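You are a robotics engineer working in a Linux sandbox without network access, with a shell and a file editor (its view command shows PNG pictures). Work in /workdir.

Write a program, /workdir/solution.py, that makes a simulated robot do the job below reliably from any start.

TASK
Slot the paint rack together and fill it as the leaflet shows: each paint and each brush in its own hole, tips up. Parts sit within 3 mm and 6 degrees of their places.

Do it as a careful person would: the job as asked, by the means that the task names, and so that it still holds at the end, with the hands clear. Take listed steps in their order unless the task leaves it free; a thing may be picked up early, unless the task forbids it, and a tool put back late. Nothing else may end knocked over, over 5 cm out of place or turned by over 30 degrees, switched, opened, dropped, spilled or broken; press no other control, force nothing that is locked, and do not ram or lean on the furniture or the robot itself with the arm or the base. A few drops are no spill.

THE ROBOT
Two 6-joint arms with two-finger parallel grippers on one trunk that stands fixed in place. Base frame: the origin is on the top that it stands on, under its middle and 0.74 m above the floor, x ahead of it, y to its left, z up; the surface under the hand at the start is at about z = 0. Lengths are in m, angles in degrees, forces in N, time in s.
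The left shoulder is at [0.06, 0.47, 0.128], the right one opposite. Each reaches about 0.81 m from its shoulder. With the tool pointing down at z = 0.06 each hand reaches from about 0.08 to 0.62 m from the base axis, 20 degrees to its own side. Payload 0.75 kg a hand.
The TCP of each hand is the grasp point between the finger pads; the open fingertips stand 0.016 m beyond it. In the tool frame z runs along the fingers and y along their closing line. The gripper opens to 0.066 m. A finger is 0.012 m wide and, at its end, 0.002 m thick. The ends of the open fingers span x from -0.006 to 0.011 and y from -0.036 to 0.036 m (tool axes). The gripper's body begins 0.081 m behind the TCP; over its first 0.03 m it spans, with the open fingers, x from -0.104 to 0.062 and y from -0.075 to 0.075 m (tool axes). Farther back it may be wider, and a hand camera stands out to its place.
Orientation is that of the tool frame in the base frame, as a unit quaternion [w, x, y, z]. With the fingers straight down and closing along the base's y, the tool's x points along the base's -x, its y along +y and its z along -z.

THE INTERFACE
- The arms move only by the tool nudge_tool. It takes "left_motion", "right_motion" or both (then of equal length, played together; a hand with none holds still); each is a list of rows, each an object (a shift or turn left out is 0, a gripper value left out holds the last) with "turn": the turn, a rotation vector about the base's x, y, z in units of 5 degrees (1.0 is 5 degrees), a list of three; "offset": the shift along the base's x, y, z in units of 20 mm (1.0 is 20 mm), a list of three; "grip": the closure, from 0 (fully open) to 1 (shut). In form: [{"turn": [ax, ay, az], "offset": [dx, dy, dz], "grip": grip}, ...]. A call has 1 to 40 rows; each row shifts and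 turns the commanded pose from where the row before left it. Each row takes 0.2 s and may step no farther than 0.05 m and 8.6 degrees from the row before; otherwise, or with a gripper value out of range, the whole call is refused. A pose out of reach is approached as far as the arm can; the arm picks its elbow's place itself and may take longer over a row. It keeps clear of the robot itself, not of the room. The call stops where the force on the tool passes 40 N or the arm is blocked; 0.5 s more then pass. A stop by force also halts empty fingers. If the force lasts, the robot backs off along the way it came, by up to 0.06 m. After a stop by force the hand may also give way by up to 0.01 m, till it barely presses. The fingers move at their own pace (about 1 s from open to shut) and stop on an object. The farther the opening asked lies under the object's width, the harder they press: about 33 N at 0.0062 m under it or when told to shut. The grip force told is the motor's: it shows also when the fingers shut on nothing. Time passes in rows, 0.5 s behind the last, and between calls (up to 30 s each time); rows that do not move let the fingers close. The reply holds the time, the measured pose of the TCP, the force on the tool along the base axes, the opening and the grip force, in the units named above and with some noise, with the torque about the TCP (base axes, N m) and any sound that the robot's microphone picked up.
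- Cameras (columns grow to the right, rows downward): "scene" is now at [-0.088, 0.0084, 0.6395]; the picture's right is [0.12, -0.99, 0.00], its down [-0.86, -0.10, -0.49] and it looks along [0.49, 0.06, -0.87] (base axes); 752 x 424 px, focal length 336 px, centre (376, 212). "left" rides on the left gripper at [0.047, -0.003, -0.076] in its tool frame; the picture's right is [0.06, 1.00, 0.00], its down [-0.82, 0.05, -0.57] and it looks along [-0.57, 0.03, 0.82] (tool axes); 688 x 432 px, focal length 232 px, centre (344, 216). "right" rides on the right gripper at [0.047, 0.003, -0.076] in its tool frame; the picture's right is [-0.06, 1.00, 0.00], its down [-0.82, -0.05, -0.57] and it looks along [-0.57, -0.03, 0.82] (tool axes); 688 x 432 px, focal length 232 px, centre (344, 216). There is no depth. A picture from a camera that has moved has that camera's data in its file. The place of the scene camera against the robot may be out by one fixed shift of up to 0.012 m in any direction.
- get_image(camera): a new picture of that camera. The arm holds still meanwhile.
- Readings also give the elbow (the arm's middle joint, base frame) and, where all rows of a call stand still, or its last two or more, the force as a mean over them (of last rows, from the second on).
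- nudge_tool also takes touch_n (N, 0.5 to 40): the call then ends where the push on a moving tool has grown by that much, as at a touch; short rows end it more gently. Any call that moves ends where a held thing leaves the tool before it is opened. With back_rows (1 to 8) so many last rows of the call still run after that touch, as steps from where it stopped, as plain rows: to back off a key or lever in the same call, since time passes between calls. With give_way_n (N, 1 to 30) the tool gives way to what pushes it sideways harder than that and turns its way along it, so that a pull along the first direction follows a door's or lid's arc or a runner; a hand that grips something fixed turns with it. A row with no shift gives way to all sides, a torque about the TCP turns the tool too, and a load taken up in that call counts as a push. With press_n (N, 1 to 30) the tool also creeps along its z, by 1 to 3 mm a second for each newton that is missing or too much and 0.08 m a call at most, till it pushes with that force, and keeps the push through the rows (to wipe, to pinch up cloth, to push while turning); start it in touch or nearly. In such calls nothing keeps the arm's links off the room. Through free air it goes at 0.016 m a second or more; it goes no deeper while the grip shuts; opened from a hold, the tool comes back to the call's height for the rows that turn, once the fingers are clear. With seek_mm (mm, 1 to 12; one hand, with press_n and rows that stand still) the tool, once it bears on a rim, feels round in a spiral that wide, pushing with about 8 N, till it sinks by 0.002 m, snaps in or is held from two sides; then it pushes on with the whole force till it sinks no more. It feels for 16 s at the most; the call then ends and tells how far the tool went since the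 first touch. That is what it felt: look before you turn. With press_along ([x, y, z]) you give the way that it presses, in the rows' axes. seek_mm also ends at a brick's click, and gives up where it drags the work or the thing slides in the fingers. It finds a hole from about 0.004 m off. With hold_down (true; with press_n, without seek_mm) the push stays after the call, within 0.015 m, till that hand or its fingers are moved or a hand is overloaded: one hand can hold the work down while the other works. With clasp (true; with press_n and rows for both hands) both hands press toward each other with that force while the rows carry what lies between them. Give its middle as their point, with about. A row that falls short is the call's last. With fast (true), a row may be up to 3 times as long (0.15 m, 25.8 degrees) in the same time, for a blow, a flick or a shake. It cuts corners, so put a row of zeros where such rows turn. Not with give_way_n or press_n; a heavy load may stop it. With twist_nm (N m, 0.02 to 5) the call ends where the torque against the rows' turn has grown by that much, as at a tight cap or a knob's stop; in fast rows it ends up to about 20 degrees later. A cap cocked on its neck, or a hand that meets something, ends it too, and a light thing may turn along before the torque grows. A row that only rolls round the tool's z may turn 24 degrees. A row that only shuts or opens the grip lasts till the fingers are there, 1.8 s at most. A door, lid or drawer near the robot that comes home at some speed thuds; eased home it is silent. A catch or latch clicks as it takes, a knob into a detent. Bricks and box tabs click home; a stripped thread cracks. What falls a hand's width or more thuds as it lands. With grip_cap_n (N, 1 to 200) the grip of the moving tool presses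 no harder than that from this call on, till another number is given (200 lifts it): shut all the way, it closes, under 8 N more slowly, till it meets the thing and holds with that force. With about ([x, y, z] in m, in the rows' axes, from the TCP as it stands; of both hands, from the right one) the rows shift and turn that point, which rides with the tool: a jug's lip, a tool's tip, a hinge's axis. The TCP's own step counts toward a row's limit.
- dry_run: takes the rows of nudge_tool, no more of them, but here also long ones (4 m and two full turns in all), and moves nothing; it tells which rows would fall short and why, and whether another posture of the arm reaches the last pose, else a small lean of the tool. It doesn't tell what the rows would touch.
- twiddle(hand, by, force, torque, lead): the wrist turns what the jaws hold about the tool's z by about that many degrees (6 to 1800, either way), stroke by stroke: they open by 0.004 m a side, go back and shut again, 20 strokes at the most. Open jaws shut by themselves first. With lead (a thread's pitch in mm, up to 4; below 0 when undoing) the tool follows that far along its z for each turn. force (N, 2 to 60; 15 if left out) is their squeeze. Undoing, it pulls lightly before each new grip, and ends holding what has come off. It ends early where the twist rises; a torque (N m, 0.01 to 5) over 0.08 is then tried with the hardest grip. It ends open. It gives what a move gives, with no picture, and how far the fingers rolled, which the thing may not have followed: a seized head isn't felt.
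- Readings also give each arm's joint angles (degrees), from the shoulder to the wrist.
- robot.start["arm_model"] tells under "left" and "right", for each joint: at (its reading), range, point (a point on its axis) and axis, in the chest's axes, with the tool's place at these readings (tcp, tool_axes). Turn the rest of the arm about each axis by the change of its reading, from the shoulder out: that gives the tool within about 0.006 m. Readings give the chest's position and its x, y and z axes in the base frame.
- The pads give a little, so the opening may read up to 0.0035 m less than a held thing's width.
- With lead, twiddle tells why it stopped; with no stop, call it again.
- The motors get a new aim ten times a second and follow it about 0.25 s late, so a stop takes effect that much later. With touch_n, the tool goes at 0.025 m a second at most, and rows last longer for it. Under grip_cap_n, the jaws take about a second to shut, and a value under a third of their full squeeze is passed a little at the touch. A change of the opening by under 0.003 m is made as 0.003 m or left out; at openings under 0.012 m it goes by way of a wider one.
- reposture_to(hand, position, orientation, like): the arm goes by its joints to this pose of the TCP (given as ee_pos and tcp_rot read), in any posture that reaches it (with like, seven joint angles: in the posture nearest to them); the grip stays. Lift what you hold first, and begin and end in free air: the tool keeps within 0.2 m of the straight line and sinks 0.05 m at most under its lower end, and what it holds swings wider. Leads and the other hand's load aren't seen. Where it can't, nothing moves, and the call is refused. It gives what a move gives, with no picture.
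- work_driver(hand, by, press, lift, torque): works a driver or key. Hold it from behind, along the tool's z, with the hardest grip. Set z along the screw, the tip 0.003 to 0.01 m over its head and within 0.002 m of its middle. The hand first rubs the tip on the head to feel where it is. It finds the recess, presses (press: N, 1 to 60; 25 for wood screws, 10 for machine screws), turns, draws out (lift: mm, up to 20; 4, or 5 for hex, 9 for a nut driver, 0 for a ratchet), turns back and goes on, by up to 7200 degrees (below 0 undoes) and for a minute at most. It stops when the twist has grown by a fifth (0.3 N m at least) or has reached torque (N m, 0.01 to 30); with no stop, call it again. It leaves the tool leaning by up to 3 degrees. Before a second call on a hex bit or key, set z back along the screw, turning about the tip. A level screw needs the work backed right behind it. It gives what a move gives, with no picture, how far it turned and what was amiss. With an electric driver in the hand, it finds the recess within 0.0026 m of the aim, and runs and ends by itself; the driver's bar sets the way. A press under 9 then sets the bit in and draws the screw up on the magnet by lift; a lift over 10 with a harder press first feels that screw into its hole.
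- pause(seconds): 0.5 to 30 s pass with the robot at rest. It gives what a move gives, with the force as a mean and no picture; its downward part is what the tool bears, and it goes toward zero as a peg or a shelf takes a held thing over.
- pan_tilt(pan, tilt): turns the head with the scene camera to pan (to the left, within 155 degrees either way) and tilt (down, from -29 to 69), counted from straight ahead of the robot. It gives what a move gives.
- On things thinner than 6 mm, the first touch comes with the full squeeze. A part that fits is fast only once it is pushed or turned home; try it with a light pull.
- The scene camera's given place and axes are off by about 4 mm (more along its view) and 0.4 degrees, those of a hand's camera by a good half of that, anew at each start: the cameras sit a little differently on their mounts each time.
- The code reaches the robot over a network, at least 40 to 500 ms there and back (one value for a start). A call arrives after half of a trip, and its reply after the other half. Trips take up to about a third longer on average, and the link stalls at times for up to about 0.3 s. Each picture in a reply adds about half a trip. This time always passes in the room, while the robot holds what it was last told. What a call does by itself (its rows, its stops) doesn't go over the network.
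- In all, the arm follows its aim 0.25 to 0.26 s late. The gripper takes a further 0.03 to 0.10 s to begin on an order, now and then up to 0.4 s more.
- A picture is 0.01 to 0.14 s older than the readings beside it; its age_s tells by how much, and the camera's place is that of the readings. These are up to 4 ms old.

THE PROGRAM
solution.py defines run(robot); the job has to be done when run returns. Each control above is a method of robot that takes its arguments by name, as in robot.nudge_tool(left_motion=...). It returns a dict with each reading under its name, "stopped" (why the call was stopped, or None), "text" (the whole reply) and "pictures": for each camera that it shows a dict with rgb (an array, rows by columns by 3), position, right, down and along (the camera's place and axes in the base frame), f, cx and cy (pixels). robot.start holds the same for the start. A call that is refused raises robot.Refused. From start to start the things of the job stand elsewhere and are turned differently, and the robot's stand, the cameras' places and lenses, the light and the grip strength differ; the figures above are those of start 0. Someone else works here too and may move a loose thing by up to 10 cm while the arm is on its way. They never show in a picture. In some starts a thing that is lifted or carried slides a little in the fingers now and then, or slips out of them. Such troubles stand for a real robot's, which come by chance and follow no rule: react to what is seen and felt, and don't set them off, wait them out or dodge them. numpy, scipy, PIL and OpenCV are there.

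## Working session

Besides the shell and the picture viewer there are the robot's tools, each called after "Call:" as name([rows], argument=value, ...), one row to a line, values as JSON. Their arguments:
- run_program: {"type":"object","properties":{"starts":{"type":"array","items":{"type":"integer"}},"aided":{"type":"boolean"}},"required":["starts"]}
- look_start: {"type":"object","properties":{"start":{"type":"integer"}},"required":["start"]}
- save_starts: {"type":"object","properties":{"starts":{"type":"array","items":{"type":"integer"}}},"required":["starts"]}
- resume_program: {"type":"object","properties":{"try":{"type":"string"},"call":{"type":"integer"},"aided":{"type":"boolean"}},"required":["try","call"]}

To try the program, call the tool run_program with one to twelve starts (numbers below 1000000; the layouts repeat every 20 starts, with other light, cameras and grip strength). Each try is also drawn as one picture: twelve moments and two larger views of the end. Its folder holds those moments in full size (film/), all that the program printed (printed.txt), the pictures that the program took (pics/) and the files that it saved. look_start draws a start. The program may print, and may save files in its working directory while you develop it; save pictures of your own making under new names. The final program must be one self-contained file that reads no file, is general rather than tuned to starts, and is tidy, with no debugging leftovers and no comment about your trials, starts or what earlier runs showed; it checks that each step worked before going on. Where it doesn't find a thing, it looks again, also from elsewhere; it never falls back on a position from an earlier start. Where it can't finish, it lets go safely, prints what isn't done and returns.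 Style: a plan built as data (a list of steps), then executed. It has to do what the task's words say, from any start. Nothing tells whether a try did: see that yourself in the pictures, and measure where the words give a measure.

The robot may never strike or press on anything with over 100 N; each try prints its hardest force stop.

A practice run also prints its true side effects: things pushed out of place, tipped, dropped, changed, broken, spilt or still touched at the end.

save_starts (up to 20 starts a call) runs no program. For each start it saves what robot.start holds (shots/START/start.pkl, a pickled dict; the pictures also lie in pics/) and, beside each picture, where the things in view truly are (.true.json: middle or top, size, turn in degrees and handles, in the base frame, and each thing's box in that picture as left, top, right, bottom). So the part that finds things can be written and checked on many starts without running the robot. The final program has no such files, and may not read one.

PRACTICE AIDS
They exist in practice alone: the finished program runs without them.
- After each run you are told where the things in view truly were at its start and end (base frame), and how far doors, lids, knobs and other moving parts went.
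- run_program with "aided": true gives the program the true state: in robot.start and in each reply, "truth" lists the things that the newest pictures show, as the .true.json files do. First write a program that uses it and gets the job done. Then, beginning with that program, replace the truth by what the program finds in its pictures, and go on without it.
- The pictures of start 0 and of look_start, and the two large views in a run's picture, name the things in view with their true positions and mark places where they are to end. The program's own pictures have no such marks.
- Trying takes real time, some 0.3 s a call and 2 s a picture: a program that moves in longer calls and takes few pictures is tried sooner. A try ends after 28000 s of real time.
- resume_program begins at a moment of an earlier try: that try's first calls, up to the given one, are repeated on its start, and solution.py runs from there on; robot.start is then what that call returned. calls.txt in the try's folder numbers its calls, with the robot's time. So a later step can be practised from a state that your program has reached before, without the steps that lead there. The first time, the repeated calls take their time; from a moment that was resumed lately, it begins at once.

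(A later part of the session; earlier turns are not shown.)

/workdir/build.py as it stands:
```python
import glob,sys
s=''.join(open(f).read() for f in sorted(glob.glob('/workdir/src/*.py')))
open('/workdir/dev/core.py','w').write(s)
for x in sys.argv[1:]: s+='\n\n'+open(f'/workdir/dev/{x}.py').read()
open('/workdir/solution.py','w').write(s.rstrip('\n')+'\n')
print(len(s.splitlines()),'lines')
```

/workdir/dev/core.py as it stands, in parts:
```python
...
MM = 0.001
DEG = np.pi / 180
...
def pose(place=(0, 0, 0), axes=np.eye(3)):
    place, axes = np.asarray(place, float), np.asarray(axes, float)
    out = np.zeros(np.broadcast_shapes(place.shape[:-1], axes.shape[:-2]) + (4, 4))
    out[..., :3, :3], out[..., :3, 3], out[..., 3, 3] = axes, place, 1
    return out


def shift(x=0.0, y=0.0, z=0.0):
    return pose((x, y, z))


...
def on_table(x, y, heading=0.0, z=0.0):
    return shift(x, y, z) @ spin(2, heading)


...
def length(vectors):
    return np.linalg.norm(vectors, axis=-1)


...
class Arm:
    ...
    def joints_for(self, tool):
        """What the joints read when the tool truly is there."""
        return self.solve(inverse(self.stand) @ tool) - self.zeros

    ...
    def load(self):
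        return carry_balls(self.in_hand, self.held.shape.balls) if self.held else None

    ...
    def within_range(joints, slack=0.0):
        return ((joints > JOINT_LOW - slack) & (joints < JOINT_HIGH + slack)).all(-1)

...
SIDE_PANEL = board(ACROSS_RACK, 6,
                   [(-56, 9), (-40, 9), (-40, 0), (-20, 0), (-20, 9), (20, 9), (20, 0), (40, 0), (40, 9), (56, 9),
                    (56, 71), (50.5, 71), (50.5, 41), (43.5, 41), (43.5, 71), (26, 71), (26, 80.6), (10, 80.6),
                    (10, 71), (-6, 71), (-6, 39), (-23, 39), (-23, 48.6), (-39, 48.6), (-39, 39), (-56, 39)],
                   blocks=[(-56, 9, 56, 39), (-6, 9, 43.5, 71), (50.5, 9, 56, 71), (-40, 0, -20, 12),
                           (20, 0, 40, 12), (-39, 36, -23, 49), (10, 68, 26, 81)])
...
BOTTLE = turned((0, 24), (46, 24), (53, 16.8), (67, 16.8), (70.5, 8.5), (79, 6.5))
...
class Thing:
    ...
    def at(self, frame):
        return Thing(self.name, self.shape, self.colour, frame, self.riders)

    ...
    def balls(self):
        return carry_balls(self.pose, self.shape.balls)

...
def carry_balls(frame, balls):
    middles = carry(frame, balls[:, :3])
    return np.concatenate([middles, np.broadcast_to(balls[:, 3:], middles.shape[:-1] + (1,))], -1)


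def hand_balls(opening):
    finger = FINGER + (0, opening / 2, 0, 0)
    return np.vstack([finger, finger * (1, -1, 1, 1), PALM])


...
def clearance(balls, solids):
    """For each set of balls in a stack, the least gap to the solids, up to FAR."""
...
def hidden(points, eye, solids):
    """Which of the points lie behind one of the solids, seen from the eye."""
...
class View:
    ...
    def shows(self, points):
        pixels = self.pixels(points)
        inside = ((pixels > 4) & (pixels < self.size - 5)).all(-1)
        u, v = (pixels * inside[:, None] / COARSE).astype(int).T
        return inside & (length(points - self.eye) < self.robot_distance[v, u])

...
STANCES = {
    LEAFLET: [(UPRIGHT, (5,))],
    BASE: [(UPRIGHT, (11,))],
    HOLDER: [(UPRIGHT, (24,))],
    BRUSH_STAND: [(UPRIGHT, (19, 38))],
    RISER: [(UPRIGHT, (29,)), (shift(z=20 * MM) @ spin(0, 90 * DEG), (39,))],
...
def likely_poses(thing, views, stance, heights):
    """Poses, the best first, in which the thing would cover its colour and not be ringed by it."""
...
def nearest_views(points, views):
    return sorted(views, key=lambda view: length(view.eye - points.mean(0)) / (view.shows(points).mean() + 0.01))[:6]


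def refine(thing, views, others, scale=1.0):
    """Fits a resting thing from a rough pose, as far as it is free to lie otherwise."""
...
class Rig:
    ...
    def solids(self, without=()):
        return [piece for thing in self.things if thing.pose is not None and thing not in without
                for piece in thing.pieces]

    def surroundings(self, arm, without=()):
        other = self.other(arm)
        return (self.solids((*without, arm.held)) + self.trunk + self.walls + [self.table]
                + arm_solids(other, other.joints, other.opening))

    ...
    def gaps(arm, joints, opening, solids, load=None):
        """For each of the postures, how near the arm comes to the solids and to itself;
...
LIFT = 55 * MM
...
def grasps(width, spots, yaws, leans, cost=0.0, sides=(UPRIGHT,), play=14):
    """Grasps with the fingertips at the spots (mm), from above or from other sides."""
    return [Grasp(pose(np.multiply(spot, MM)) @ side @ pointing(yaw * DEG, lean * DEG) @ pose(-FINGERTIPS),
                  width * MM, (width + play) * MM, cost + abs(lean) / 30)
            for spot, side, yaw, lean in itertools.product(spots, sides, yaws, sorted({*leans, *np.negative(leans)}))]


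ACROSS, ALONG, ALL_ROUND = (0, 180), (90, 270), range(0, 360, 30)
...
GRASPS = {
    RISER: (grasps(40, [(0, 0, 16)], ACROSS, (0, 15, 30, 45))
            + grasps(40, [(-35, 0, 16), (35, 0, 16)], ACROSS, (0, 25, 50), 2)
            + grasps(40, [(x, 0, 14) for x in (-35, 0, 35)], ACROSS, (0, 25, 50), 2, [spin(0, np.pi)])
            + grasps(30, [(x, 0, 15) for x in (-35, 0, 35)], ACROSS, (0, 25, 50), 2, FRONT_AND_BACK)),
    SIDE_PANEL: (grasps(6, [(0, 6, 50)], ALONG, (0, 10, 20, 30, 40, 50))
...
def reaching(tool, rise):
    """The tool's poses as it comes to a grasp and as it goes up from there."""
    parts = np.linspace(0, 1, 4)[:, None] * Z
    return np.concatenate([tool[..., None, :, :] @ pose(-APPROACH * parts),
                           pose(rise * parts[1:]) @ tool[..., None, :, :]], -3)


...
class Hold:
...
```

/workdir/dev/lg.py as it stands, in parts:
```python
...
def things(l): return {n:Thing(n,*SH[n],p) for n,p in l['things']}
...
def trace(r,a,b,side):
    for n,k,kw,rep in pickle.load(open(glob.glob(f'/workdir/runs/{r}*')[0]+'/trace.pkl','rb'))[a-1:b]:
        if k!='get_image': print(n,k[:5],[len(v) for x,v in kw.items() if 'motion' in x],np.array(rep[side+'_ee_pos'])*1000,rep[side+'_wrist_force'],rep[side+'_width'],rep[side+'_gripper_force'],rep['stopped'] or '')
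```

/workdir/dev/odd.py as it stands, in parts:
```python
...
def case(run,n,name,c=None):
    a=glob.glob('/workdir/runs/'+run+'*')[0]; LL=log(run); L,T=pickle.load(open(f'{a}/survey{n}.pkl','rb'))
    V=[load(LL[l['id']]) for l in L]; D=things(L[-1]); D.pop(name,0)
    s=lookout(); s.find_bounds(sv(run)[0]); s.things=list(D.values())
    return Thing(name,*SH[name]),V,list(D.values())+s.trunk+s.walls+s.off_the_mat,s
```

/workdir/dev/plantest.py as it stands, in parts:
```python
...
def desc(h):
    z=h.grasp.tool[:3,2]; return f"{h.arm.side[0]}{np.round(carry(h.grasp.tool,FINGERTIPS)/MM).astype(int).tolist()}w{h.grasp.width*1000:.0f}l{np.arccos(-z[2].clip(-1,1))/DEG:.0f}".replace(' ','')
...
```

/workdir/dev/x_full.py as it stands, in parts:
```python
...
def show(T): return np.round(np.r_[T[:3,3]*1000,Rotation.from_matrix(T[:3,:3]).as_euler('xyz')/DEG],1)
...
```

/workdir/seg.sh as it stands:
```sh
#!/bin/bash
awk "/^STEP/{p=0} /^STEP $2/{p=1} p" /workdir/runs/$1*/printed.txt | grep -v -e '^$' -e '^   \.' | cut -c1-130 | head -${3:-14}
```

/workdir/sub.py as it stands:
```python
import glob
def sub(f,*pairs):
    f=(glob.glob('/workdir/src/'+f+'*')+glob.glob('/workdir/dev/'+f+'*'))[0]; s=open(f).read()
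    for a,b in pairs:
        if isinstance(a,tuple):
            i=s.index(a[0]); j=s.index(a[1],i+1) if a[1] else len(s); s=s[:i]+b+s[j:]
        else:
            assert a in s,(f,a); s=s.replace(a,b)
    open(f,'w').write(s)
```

```bash
cd /workdir; python3 - <<'E'
from dev.lg import *
TR=pickle.load(open('runs/026_start66/trace.pkl','rb'))
for a,b in((1225,1240),(1325,1339)):
  for n,k,kw,rep in TR[a:b]:
    if k=='nudge_tool':
        R=kw['right_motion']; print(n,len(R),np.sum([r['offset'] for r in R],0)*20,np.sum([r['turn'] for r in R],0)*5,np.array(rep['right_ee_pos'])*1000,np.delete(rep['right_joint angles'],2),rep['right_wrist_force'])
  print()
E
```

```text
1227 4 [ 4.2  1.9 -8.5] [-0.  0.  0.] [ 605.  -270.2  119.2] [ 19.2  27.   78.    3.9  44.6 -10.1] [-9.2, -3.4, -0.1]
1228 5 [  7.3   0.9 -12. ] [ 0.2  0.  -0.1] [ 611.3 -270.3  107.3] [ 19.   28.8  77.3   4.1  43.4 -10.5] [-7.8, -2.3, 1.1]
1229 1 [ 0.2  2.3 -0.9] [-0.1 -0.1  0.3] [ 612.5 -270.   103.9] [ 18.9  29.3  77.1   4.1  43.4 -10.5] [-12.6, -6.3, 0.0]
1230 1 [-3.6  0.5  9.9] [ 0.3 -0.7  0.2] [ 611.6 -267.6  104. ] [ 19.2  29.3  77.    4.1  43.4 -10.5] [9.3, 3.5, -2.6]
1231 1 [-0.3 -3.9 -0.2] [-0.1  0.1 -0.3] [ 610.8 -268.5  103.1] [ 19.1  29.2  77.3   4.   43.4 -10.5] [17.3, 6.4, -1.2]
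1232 1 [ 2.7 -0.   5.9] [ 0.2 -0.8 -0.1] [ 610.5 -270.2  103.3] [ 19.   29.1  77.3   4.   43.6 -10.4] [5.1, 1.5, -5.0]
1233 1 [-0.4  3.  -8.1] [-0.2  0.8  0.2] [ 611.4 -269.9  104.4] [ 19.1  29.1  77.3   3.7  43.3 -10.1] [-4.2, -1.5, -2.8]
1234 1 [1.4 1.1 2.3] [ 0.  -0.5 -0.1] [ 613.7 -268.5  108.7] [ 19.1  29.1  76.6   3.7  43.5 -10.1] [-7.6, -2.7, -1.6]
1235 1 [-4.5 -0.5 -6.7] [-0.3  1.   0.1] [ 610.6 -269.2  103.2] [19.2 29.1 77.5  3.4 43.2 -9.9] [10.5, 4.3, 1.9]
1236 1 [ 1.8 -2.3  2.5] [-0.1 -0.2 -0.3] [ 609.7 -270.5  102.5] [ 19.1  29.1  77.6   3.5  43.5 -10.1] [-7.6, -1.8, -4.3]
1237 1 [-2.  -1.7 -4.5] [-0.2  0.4  0. ] [ 609.8 -270.8  102.4] [ 19.1  29.1  77.6   3.5  43.5 -10.1] [9.9, 3.9, 2.2]
1238 1 [0. 0. 0.] [0. 0. 0.] [ 609.7 -270.8  102.3] [ 19.1  29.1  77.6   3.5  43.5 -10.1] [9.3, 2.5, 1.6]
1239 14 [-27.9 -15.   49.6] [-0.3  0.1 -0.2] [ 585.1 -283.7  148.3] [ 18.6  21.7  80.4   3.6  48.6 -10.5] [15.3, 4.7, -0.1]

1326 4 [ 4.1  4.8 -3.9] [ 0.  -0.9  0.1] [ 595.6 -341.1   32.5] [  2.9  41.3  70.5  34.1  65.8 -24.9] [-4.6, -0.1, 3.1]
1327 6 [  1.    7.5 -11.9] [ 0. -0.  0.] [ 596.5 -335.9   20.7] [  3.4  42.7  70.3  34.4  64.7 -25.2] [-9.3, -1.7, 5.7]
1328 1 [-4.   1.8 -4.8] [-0.3  0.9  0.5] [ 596.7 -335.9   20.6] [  3.4  42.7  70.3  34.4  64.7 -25.2] [0.3, -1.1, 7.0]
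1329 1 [-3.   2.2 -4.1] [-0.   0.6  0.2] [ 596.7 -336.1   20.4] [  3.3  42.7  70.4  34.7  64.6 -25.5] [-0.7, -2.3, 9.8]
1330 1 [-0.1 -0.1 -0.4] [ 0.2 -0.   0. ] [ 596.7 -336.1   20.4] [  3.3  42.7  70.4  34.7  64.6 -25.5] [-3.8, -1.0, 9.5]
1331 1 [-0.7 -0.1 -0.7] [-0.   0.1  0. ] [ 596.7 -336.1   20.4] [  3.3  42.7  70.4  34.7  64.6 -25.5] [-4.4, -2.1, 10.6]
1332 1 [-0.7 -0.1 -0.7] [-0.   0.1  0. ] [ 596.7 -336.1   20.4] [  3.3  42.7  70.4  34.7  64.6 -25.5] [-4.0, -2.7, 11.1]
1333 1 [-0.7 -0.1 -0.7] [-0.   0.1  0. ] [ 596.7 -336.1   20.4] [  3.3  42.7  70.4  34.7  64.6 -25.5] [6.5, -2.8, 12.6]
1334 1 [-0.7 -0.1 -0.7] [-0.   0.1  0. ] [ 596.7 -336.2   20.4] [  3.2  42.7  70.5  34.9  64.6 -25.5] [-0.5, -1.1, 10.3]
1335 1 [-0.4 -0.1 -0.4] [ 0.2  0.1 -0.1] [ 596.7 -336.2   20.4] [  3.2  42.7  70.5  35.   64.6 -25.5] [0.9, -1.9, 10.2]
1336 1 [10.5 -8.9 19.9] [ 0.2 -2.5 -1.1] [ 596.7 -336.2   20.6] [  3.2  42.7  70.5  35.   64.7 -25.5] [-5.9, 0.7, -0.4]
1337 1 [0. 0. 0.] [0. 0. 0.] [ 596.7 -336.1   20.7] [  3.2  42.7  70.4  35.   64.7 -25.5] [-5.8, 1.4, -1.4]
1338 14 [ -3.5 -31.4  55.4] [-0.2 -0.8 -0.1] [ 592.5 -367.6   64. ] [ -0.1  38.5  69.2  33.2  71.2 -24.8] [1.8, -0.3, -7.3]
```

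```bash
cd /workdir; python3 - <<'E'
from sub import sub
sub('85',("self.table.at(shift(z=-4 * MM))","self.table.at(shift(z=-2.5 * MM))"),("sum(4 + 2 * (failed is grasp)","sum(6 + 2 * (failed is grasp)"))
sub('90',("""            if self.gaps(arm, arm.joints, arm.opening, self.surroundings(arm), arm.load) < 8 * MM:
""","""            foremost = arm.held.balls if arm.held else carry_balls(arm.tool, hand_balls(arm.opening))
            if clearance(foremost, self.solids([arm.held]) + [self.table]) < 8 * MM:
"""))
E
python3 build.py; cat dev/odd.py dev/why.py dev/randplan.py; grep -n -A12 'DROP' runs/026_start61/printed.txt | grep -v -e '   \.' | cut -c1-150 | head -30
```

```text
2144 lines
import sys; sys.path.insert(0,'/workdir')
from dev.findtest import *
CASES=[('025_start50',507,'upper plate',(0.289,-0.025,0.068)),('024_start40',538,'left side panel',(0.271,0.135,0.041)),('024_start43',127,'riser',(0.299,-0.025,0.032)),('024_start44',312,'back panel',(0.36,-0.059,0.036)),('024_start46',658,'grey paint',(0.482,0.101,0.012)),
('024_start49',508,'black paint',(0.332,-0.036,0.082)),('024_start49',1251,'brown paint',(0.366,0.016,0.052)),('024_start49',1868,'teal brush',(0.348,0.094,0.078)),('024_start51',251,'left side panel',(0.248,-0.031,0.043)),('024_start49',886,'white paint',(0.309,0.042,0.082))]
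def case(run,n,name,c=None):
    a=glob.glob('/workdir/runs/'+run+'*')[0]; LL=log(run); L,T=pickle.load(open(f'{a}/survey{n}.pkl','rb'))
    V=[load(LL[l['id']]) for l in L]; D=things(L[-1]); D.pop(name,0)
    s=lookout(); s.find_bounds(sv(run)[0]); s.things=list(D.values())
    return Thing(name,*SH[name]),V,list(D.values())+s.trunk+s.walls+s.off_the_mat,s
import sys; sys.path.insert(0,'/workdir')
from dev.randplan import *
def upto(n,word):
    s=layout(n)
    for p in PLAN:
        t=[t for t in s.things if p.takes(t)][0]
        if word in p.name: return s,p,t
        s.things.remove(t); s.base.riders+=(t.at(p.seats[0]),)
def culprit(s,arm,tool,rise,op,t):
    P=arm.joints_for(reaching(tool,rise))
    if not arm.within_range(P).all(): return -99,'range'
    return min((round(s.gaps(arm,P,op,[x]).min()/MM,1),x.name) for x in s.solids([t])+s.trunk+s.walls+[s.table.at(shift(z=-4*MM))])
def why(n,word):
    s,p,t=upto(n,word); print(n,word,show(t.pose),'base',show(s.base.pose))
    for arm in s.arms:
        A=sorted([(*culprit(s,arm,t.pose@g.tool,LIFT,g.opening,t),desc(Hold(arm,g))) for g in GRASPS[t.shape]])[::-1]
        print('  pick',A[:3],sum(a[0]>1 for a in A))
        A=sorted([(*culprit(s,arm,s.base.pose@e@g.tool,p.rise,g.width+OPEN_TO_LEAVE,t),desc(Hold(arm,g))) for g in GRASPS[t.shape] for e in p.seats[:2]])[::-1]
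        print('  put ',A[:3],sum(a[0]>1 for a in A))
if __name__=='__main__':
    for a in sys.argv[1:]: n,w=a.split(':'); why(int(n),w)
import sys; sys.path.insert(0,'/workdir')
from dev.plantest import *
import os
from multiprocessing import Pool
np.set_printoptions(precision=0)
def bare(s,extra):
    P=np.stack(np.meshgrid(MAP_X,MAP_Y,.008,0,indexing='ij'),-1)[:,:,0]
    s.bare_mat=(clearance(P,s.solids()+s.trunk+extra)>.008)&(P[...,0,0]>-.11)&(P[...,0,1]>-.635)
def layout(n):
    g=np.random.default_rng(n); U=g.uniform; s=world(n%20)
    if n<20:
        if os.path.exists(f'/workdir/v/world{n}.pkl'):
            P,s.bare_mat,W=pickle.load(open(f'/workdir/v/world{n}.pkl','rb')); s.walls=[block('wall',*w) for w in W]
            for t,p in zip(s.things,P): t.pose=p
            return s
        s.leaflet.pose=on_table(max(s.base.pose[0,3]+.16,.5),0.03,-90*DEG); bare(s,[block('rest',(.25,-.34,0),(.42,-.15,.014))]); return s
    for t in s.things: t.pose=None
    rest=block('rest',(-.065,-.086,0),(.065,.086,.014),shift(U(.26,.4),U(-.27,-.22)))
    def put(t,f,gap=.012,extra=[rest]):
        for k in range(3000):
            T=f(); 
            if clearance(t.at(T).balls,s.solids()+s.trunk+s.walls+extra)>gap and (t.shape is LEAFLET or min(length(T[:2,3]-a.shoulder[:2]) for a in s.arms)<.6): break
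        t.pose=T
    bx=U(.25,.38); put(s.leaflet,lambda:on_table(U(.44,.53),U(-.03,.06),U(-92,-88)*DEG),.002)
    put(s.base,lambda:on_table(bx,U(-.03,.04),U(-95,-85)*DEG) if U()<.4 else on_table(U(.15,.4),U(-.07,.07),U(0,7)))
    put(s.holder,lambda:on_table(U(.32,.45),U(.2,.31),U(-118,-62)*DEG),.029); put(s.brush_stand,lambda:on_table(U(.39,.6),U(-.37,-.22),U(-25,32)*DEG))
    k=0
    for t in s.things[4:]:
        if t.shape is BACK_PANEL: t.pose=s.homes(t)[2]
        elif t.shape is SIDE_PANEL: t.pose=s.homes(t)[k]@spin(2,np.pi); k+=1
        elif t.shape is BRUSH: t.pose=s.homes(t)['teal' in t.name]
    for t in s.things[4:]:
        if t.shape is RISER: put(t,lambda:on_table(U(-.03,.3),U(-.36,-.05),U(0,7)),.003)
        elif t.shape in PLATES:
            if U()<.5: put(t,lambda:rest.pose@on_table(U(-.06,.06),U(-.05,.05),g.normal(90,15)*DEG,.014),.004,[])
            else: put(t,lambda:on_table(U(.03,.62),U(-.48,.06),U(0,7)),.008)
        elif t.shape is BOTTLE: put(t,lambda:on_table(U(0,.56),U(-.12,.42),U(0,7))@STANCES[BOTTLE][int(U()<.06)][0],.015)
    bare(s,[rest]); return s
def one(n):
    s=layout(n); out=[]; t0=time.time()
    def aside(t,why):
        H=s.route(t,s.free_places(t),LIFT); out.append(f"[{why} {t.name.split()[0]} {show(H[-1].end)[[0,1,5]] if H else 'NONE'}]")
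        if H: t.pose=H[-1].end
    for p in PLAN:
        t1=time.time()
        for t in s.shut_in(): aside(t,'early')
        for k in range(3):
            R=[(s.route(t,s.base.pose@p.seats,p.rise),t) for t in s.things if p.takes(t)]
            H,t=min(R,key=lambda r:len(r[0]) if r[0] else 99)
            h=None if H else s.in_the_way(t,p)
            if not h: break
            aside(h,'way')
        if not H or len(H)>1: out.append(p.name.split()[0]+':'+('NONE'+('(lying)' if t.pose[2,2]<.5 else '') if not H else ''.join('>' if h.in_the_air else '_' for h in H[:-1]))+(f'({time.time()-t1:.0f}s)' if time.time()-t1>5 else ''))
        s.things.remove(t); s.base.riders+=(t.at(p.seats[0]),); s.steps_left.remove(p)
    return f"{n} {' '.join(out)}"+(f" B{show(s.base.pose)[[0,1,5]]}" if 'NONE' in ''.join(out) else '')
if __name__=='__main__':
    with Pool(2) as p: print(*p.map(one,eval(sys.argv[1]),1),sep=' | ')
106:DROP right kick 160 [417.9 293.   59.5   0.9   2.7 152.9]
107-right side panel: the right side panel slipped out of the fingers
108-STEP right side panel 166 262 336
```

```bash
cd /workdir; export OMP_NUM_THREADS=1; nproc; time python3 - 'range(20)' < dev/randplan.py; ls runs/026_start61/*.pkl; python3 - <<'E'
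from dev.lg import *
L=log('026_start61')
S=pickle.load(open(sorted(glob.glob('runs/026_start61/survey*'),key=lambda x:(len(x),x))[1],'rb'))[0]
P=things(L[-1])['right side panel']
c=sorted(S,key=lambda l:length(l['camera'][:3,3]-P.middle)/(load(L[l['id']]).shows(P.balls[:,:3]).mean()+.01))[:2]
ims=[load(L[l['id']]).rgb[:,:,::-1] for l in c]
cv2.imwrite('v/a.jpg',cv2.resize(np.hstack(ims),None,fx=.8,fy=.8))
E
sed -n 106,400p runs/026_start61/printed.txt | grep -v -e '   \.' -e '^$' -e fit | cut -c1-150 | head -30
```

```text
1
0  | 1  | 2  | 3  | 4 [early upper [   0. -180.   45.]] | 5 upper:_ | 6  | 7 [early lower [ 135. -180.  -90.]] right:> | 8  | 9 left:> | 10 [early upper [180. 225. -90.]] right:> | 11  | 12 [early lower [135.  45. -90.]] | 13 [early upper [ 225.  270. -135.]] | 14  | 15  | 16 [early lower [ 135. -135.  -90.]] | 17 [early upper [ 270. -360.  -45.]] | 18  | 19 right:>
runs/026_start61/log.pkl
runs/026_start61/survey218.pkl
runs/026_start61/survey55.pkl
runs/026_start61/trace.pkl
DROP right kick 160 [417.9 293.   59.5   0.9   2.7 152.9]
right side panel: the right side panel slipped out of the fingers
STEP right side panel 166 262 336
FOUND 218 27 right side panel [413.5 296.6  21.3  -0.1  33.7 154.4]0.73
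  TRUE side {(0.397, 0.306, 0.055): (155.0, 34), (0.381, 0.327, 0.046): (155.0, 5)}
right side panel: no arm can bring it to its place
STEP right side panel 221 401 484
right side panel: no arm can bring it to its place
STEP right side panel 228 408 493
right side panel: no arm can bring it to its place
GAVE UP right side panel
Not done: right side panel, left side panel, back panel, lower plate, upper plate, black paint, grey paint, white paint, yellow paint, brown paint, gr
END 235 502 58
real	0m25.958s
user	0m48.649s
sys	0m0.392s
```

View /workdir/v/a.jpg

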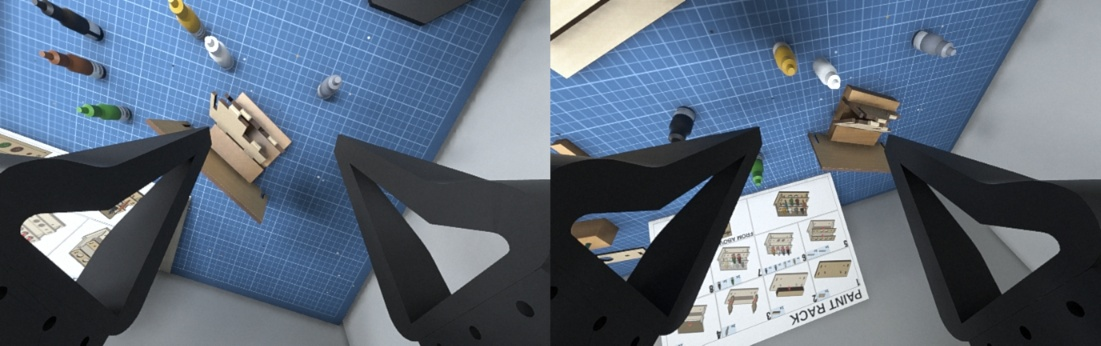

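```bash
cd /workdir; export OMP_NUM_THREADS=1; python3 - <<'E'
from dev.odd import *
from dev.plantest import desc
t,V,O,s=case('026_start61',218,'right side panel')
L=log('026_start61'); D=things(L[-1]); s.things=list(D.values()); s.base=D['base']; s.holder=D['holder']
def culprit(arm,tool,rise,op,t):
    P=arm.joints_for(reaching(tool,rise))
    if not arm.within_range(P).all(): return -99,'range'
    return min((round(s.gaps(arm,P,op,[x]).min()/MM,1),x.name) for x in s.solids([t])+s.trunk+s.walls+[s.table.at(shift(z=-2.5*MM))])
for n in('right side panel','left side panel'):
  t=D[n]; print(n,show(t.pose))
  for name,G in (('old',GRASPS[SIDE_PANEL]),('tab',grasps(6,[(0,18,74)],ALONG,(0,20,40,60),2,play=8)),('ends',grasps(6,[(0,-48,26),(0,49,30),(0,-31,42)],ALONG,(0,30,60,80),2,play=8)),('w20',grasps(49.5,[(0,18.75,62)],ACROSS,(0,20,40),2,play=6)),('w16',grasps(16,[(0,18,76)],ACROSS,(0,20,40),2,play=10))):
    print('  ',name,sorted([(*culprit(s.arms[0],t.pose@g.tool,LIFT,g.opening,t),desc(Hold(s.arms[0],g))) for g in G])[::-1][:3])
E
```

```text
right side panel [413.6 296.6  21.3  -0.1  33.7 154.4]
   old [(-4.7, 'left side panel', 'l[0,30,52]w6l15'), (-4.8, 'left side panel', 'l[0,30,52]w6l30'), (-4.8, 'left side panel', 'l[0,30,52]w6l15')]
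   tab [(-0.1, 'left side panel', 'l[0,18,74]w6l0'), (-0.3, 'left side panel', 'l[0,18,74]w6l0'), (-0.8, 'left side panel', 'l[0,18,74]w6l20')]
   ends [(1.1, 'left side panel', 'l[0,-31,42]w6l0'), (-0.1, 'left side panel', 'l[0,-31,42]w6l30'), (-0.3, 'white paint', 'l[0,49,30]w6l30')]
   w20 [(0.6, 'left side panel', 'l[0,19,62]w50l40'), (-1.1, 'left side panel', 'l[0,19,62]w50l20'), (-2.5, 'left side panel', 'l[0,19,62]w50l0')]
   w16 [(-3.3, 'left side panel', 'l[0,18,76]w16l0'), (-3.5, 'left side panel', 'l[0,18,76]w16l40'), (-3.7, 'left side panel', 'l[0,18,76]w16l20')]
left side panel [379.9 326.5   4.9   0.2   0.3 154.7]
   old [(-3.2, 'right side panel', 'l[0,6,50]w6l40'), (-3.3, 'right side panel', 'l[0,6,50]w6l30'), (-3.9, 'right side panel', 'l[0,6,50]w6l20')]
   tab [(-2.1, 'right side panel', 'l[0,18,74]w6l0'), (-2.1, 'right side panel', 'l[0,18,74]w6l0'), (-2.8, 'right side panel', 'l[0,18,74]w6l20')]
   ends [(3.1, 'right side panel', 'l[0,-31,42]w6l30'), (2.4, 'right side panel', 'l[0,-31,42]w6l60'), (2.3, 'right side panel', 'l[0,-31,42]w6l60')]
   w20 [(-3.8, 'right side panel', 'l[0,19,62]w50l20'), (-5.6, 'right side panel', 'l[0,19,62]w50l0'), (-6.0, 'right side panel', 'l[0,19,62]w50l20')]
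   w16 [(-3.9, 'right side panel', 'l[0,18,76]w16l0'), (-4.7, 'right side panel', 'l[0,18,76]w16l40'), (-4.8, 'right side panel', 'l[0,18,76]w16l20')]
```

```bash
cd /workdir; export OMP_NUM_THREADS=1; python3 - <<'E'
from sub import sub
sub('80',("""                 + grasps(48.6, [(0, -31, 24.3)]""","""                 + grasps(6, [(0, -31, 42), (0, 18, 74)], ALONG, (0, 30), 3, play=8)
                 + grasps(48.6, [(0, -31, 24.3)]"""),
("""                + grasps(44, [(-60, 0, 3.5), (60, 0, 3.5)], ACROSS, (0, 20, 40), 4))""","""                + grasps(44, [(x, 0, 4) for x in (-60, 0, 60)], ACROSS, (0, 20, 40), 4, play=8))"""))
E
python3 build.py; ./seg.sh 026_start71 grey 100 | grep -v -e fit | cut -c1-150; ls runs/026_start71/*.pkl; python3 - <<'E'
from dev.odd import *
import re
for f in sorted(glob.glob('runs/026_start71/survey*'),key=lambda x:(len(x),x))[1:]:
    n=int(re.findall(r'survey(\d+)',f)[0]); L,T=pickle.load(open(f,'rb'))
    g=[t for t in T if 'grey' in t['name']][0]
    if g['tilt']<50: continue
    t,V,O,s=case('026_start71',n,'grey paint')
    for a in (90,-90):
        t.pose=on_table(*g['centre'][:2],(g['yaw']+a)*DEG)@shift(x=-.0395)@STANCES[BOTTLE][1][0]
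        f=refine(t,V,O); print(n,g['centre'],a,round(f.match,2),int(f.edges),[ (v.id,round(length(v.eye-t.middle),2),round((v.shows(t.balls[:,:3])&~hidden(t.balls[:,:3],v.eye,O)).mean(),1)) for v in nearest_views(t.balls[:,:3],V)] if a>0 else '')
    R=likely_poses(t,V,*STANCES[BOTTLE][1]); print([(i,round(sc,2)) for i,(sc,p) in enumerate(R) if length(t.at(p).middle-t.middle)<.03],len(R))
E
```

```text
2145 lines
STEP grey paint 548 847 901
 route 557 l[0,0,60]w17l15
  closed 563 3 [ 0.5  0.2  0.5 -0.1 -0.1 -0.2] 0.0163
DROP grey kick 568 [551.4 315.4  53.   -2.1  -1.3  -5. ]
grey paint: the grey paint slipped out of the fingers
STEP grey paint 574 900 934
FOUND 624 36 grey paint NONE
  TRUE grey {(0.573, 0.259, 0.015): (-158.0, 89)}
grey paint: the grey paint is nowhere to be seen
STEP grey paint 627 1035 1045
FOUND 678 41 grey paint NONE
  TRUE grey {(0.573, 0.259, 0.015): (-158.0, 89)}
grey paint: the grey paint is nowhere to be seen
STEP grey paint 681 1169 1161
FOUND 731 39 grey paint NONE
  TRUE grey {(0.573, 0.259, 0.015): (-158.0, 89)}
grey paint: the grey paint is nowhere to be seen
GAVE UP grey paint
runs/026_start71/log.pkl
runs/026_start71/survey1135.pkl
runs/026_start71/survey1285.pkl
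runs/026_start71/survey430.pkl
runs/026_start71/survey55.pkl
runs/026_start71/survey624.pkl
runs/026_start71/survey678.pkl
runs/026_start71/survey731.pkl
runs/026_start71/survey991.pkl
runs/026_start71/trace.pkl
624 [0.573, 0.259, 0.015] 90 0.69 184 [(152, 0.42, 0.1), (153, 0.57, 0.0), (163, 0.72, 0.0), (151, 0.95, 0.0), (158, 0.61, 0.0), (156, 0.37, 0.0)]
624 [0.573, 0.259, 0.015] -90 0.42 79 
[] 84
678 [0.573, 0.259, 0.015] 90 0.74 268 [(173, 0.36, 0.3), (172, 0.46, 0.3), (169, 0.49, 0.0), (168, 0.5, 0.0), (165, 0.47, 0.3), (175, 0.64, 0.0)]
678 [0.573, 0.259, 0.015] -90 0.47 192 
[(75, 0.24)] 103
731 [0.573, 0.259, 0.015] 90 0.68 323 [(189, 0.42, 0.3), (185, 0.45, 0.1), (186, 0.49, 0.1), (182, 0.48, 0.3), (184, 0.95, 0.0), (193, 0.63, 0.0)]
731 [0.573, 0.259, 0.015] -90 0.42 185 
[(89, 0.25)] 127
991 [0.573, 0.259, 0.015] 90 0.58 294 [(258, 0.38, 0.3), (256, 0.39, 0.3), (252, 0.44, 0.2), (259, 0.67, 0.0), (251, 0.95, 0.0), (253, 0.46, 0.0)]
991 [0.573, 0.259, 0.015] -90 0.42 177 
[] 123
1135 [0.573, 0.259, 0.015] 90 0.68 184 [(293, 0.36, 0.3), (288, 0.44, 0.1), (289, 0.55, 0.0), (287, 0.95, 0.0), (299, 0.72, 0.0), (286, 0.79, 0.0)]
1135 [0.573, 0.259, 0.015] -90 0.4 106 
[] 79
1285 [0.573, 0.259, 0.015] 90 0.7 234 [(326, 0.39, 0.3), (322, 0.47, 0.1), (323, 0.51, 0.0), (328, 0.39, 0.0), (329, 0.65, 0.0), (319, 0.48, 0.3)]
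1285 [0.573, 0.259, 0.015] -90 0.47 158 
[(92, 0.23)] 111
```

```bash
cd /workdir; for d in runs/0{18,19,2[0-6]}_start*; do awk -v d=$(basename $d) '/^STEP/{s=$2" "$3} /^DROP/{drop=1} /is not where it was|^GONE|beside it/{ if(!drop) print d, "["s"]", substr($0,1,70)}' $d/printed.txt | head -2; done | sed 's/_start/\//' | cut -c1-100; cat src/00_head.py | head -60
```

```text
018/27 [white paint] GONE ['black paint'] [111, 112, 113]
018/27 [black paint] GONE ['grey paint'] [144, 145, 146]
019/21 [upper plate] upper plate: the base is not where it was
019/21 [upper plate] upper plate: the base is not where it was
019/23 [riser 67] GONE ['riser'] [22, 23, 24]
019/24 [upper plate] GONE ['upper plate'] [72, 73, 74]
022/29 [riser 55] riser: the riser is not where it was
022/29 [riser 66] GONE ['riser'] [22, 23, 24]
022/32 [orange brush] orange brush: the orange brush is not where it was
022/32 [orange brush] GONE ['orange brush'] [243, 244, 245]
022/33 [upper plate] upper plate: the upper plate is not where it was
022/33 [upper plate] GONE ['upper plate', 'upper plate'] [98, 99, 100]
022/34 [lower plate] GONE ['upper plate'] [85, 86, 87]
022/37 [right side] GONE ['teal brush'] [33, 34, 35]
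022/37 [upper plate] GONE ['teal brush'] [113, 114, 115]
023/35 [upper plate] upper plate: the upper plate is not where it was
023/35 [upper plate] GONE ['upper plate'] 97 99
023/36 [riser 55] GONE ['leaflet'] 18 20
023/36 [riser 55] GONE ['leaflet'] 18 33
024/40 [riser 137] GONE ['grey paint'] 39 41
024/40 [riser 137] GONE ['grey paint'] 39 53
024/42 [riser 55] riser: the riser is not where it was
024/42 [riser 65] GONE ['riser'] 22 24
025/50 [upper plate] GONE ['upper plate'] 114 116
025/50 [upper plate] GONE ['upper plate'] 114 129
026/70 [upper plate] upper plate: the upper plate is not where it was
026/70 [upper plate] GONE ['upper plate'] 103 105
"""Slots the paint rack together and fills it as its leaflet shows.

The grid of the cutting mat tells where each camera truly is, and from that both arms are
calibrated. The parts are found by their colours and measured by their edges, on the table and in
the fingers. The leaflet is written down as a list of steps; each one is planned against a model
of the room, carried out and checked.
"""
import itertools
from collections import defaultdict
from contextlib import suppress
from dataclasses import dataclass
from functools import cached_property

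import cv2
import numpy as np
from scipy.optimize import least_squares, linear_sum_assignment
from scipy.sparse.csgraph import dijkstra
from scipy.spatial.distance import cdist
from scipy.spatial.transform import Rotation

MM = 0.001
DEG = np.pi / 180
UNITS = np.repeat([MM, DEG], 3)
X, Y, Z = np.eye(3)


class Setback(Exception):
    """Something did not go as planned; the step may be tried again."""


# ------------------------------------------------------------------------------------------------
# Poses: 4 x 4 matrices, singly or in stacks
# ------------------------------------------------------------------------------------------------

def pose(place=(0, 0, 0), axes=np.eye(3)):
    place, axes = np.asarray(place, float), np.asarray(axes, float)
    out = np.zeros(np.broadcast_shapes(place.shape[:-1], axes.shape[:-2]) + (4, 4))
    out[..., :3, :3], out[..., :3, 3], out[..., 3, 3] = axes, place, 1
    return out


def shift(x=0.0, y=0.0, z=0.0):
    return pose((x, y, z))


def spin(axis, angle):
    """The turn about the x (0), y (1) or z (2) axis."""
    out = np.zeros(np.shape(angle) + (4, 4))
    i, j = (axis + 1) % 3, (axis + 2) % 3
    out[..., axis, axis] = out[..., 3, 3] = 1
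    out[..., i, i] = out[..., j, j] = np.cos(angle)
    out[..., j, i] = np.sin(angle)
    out[..., i, j] = -out[..., j, i]
    return out


def inverse(frame):
    axes = np.swapaxes(frame[..., :3, :3], -1, -2)
    return pose(-(axes @ frame[..., :3, 3:])[..., 0], axes)
```

```bash
cd /workdir; python3 build.py x_full
```

```text
2216 lines
```

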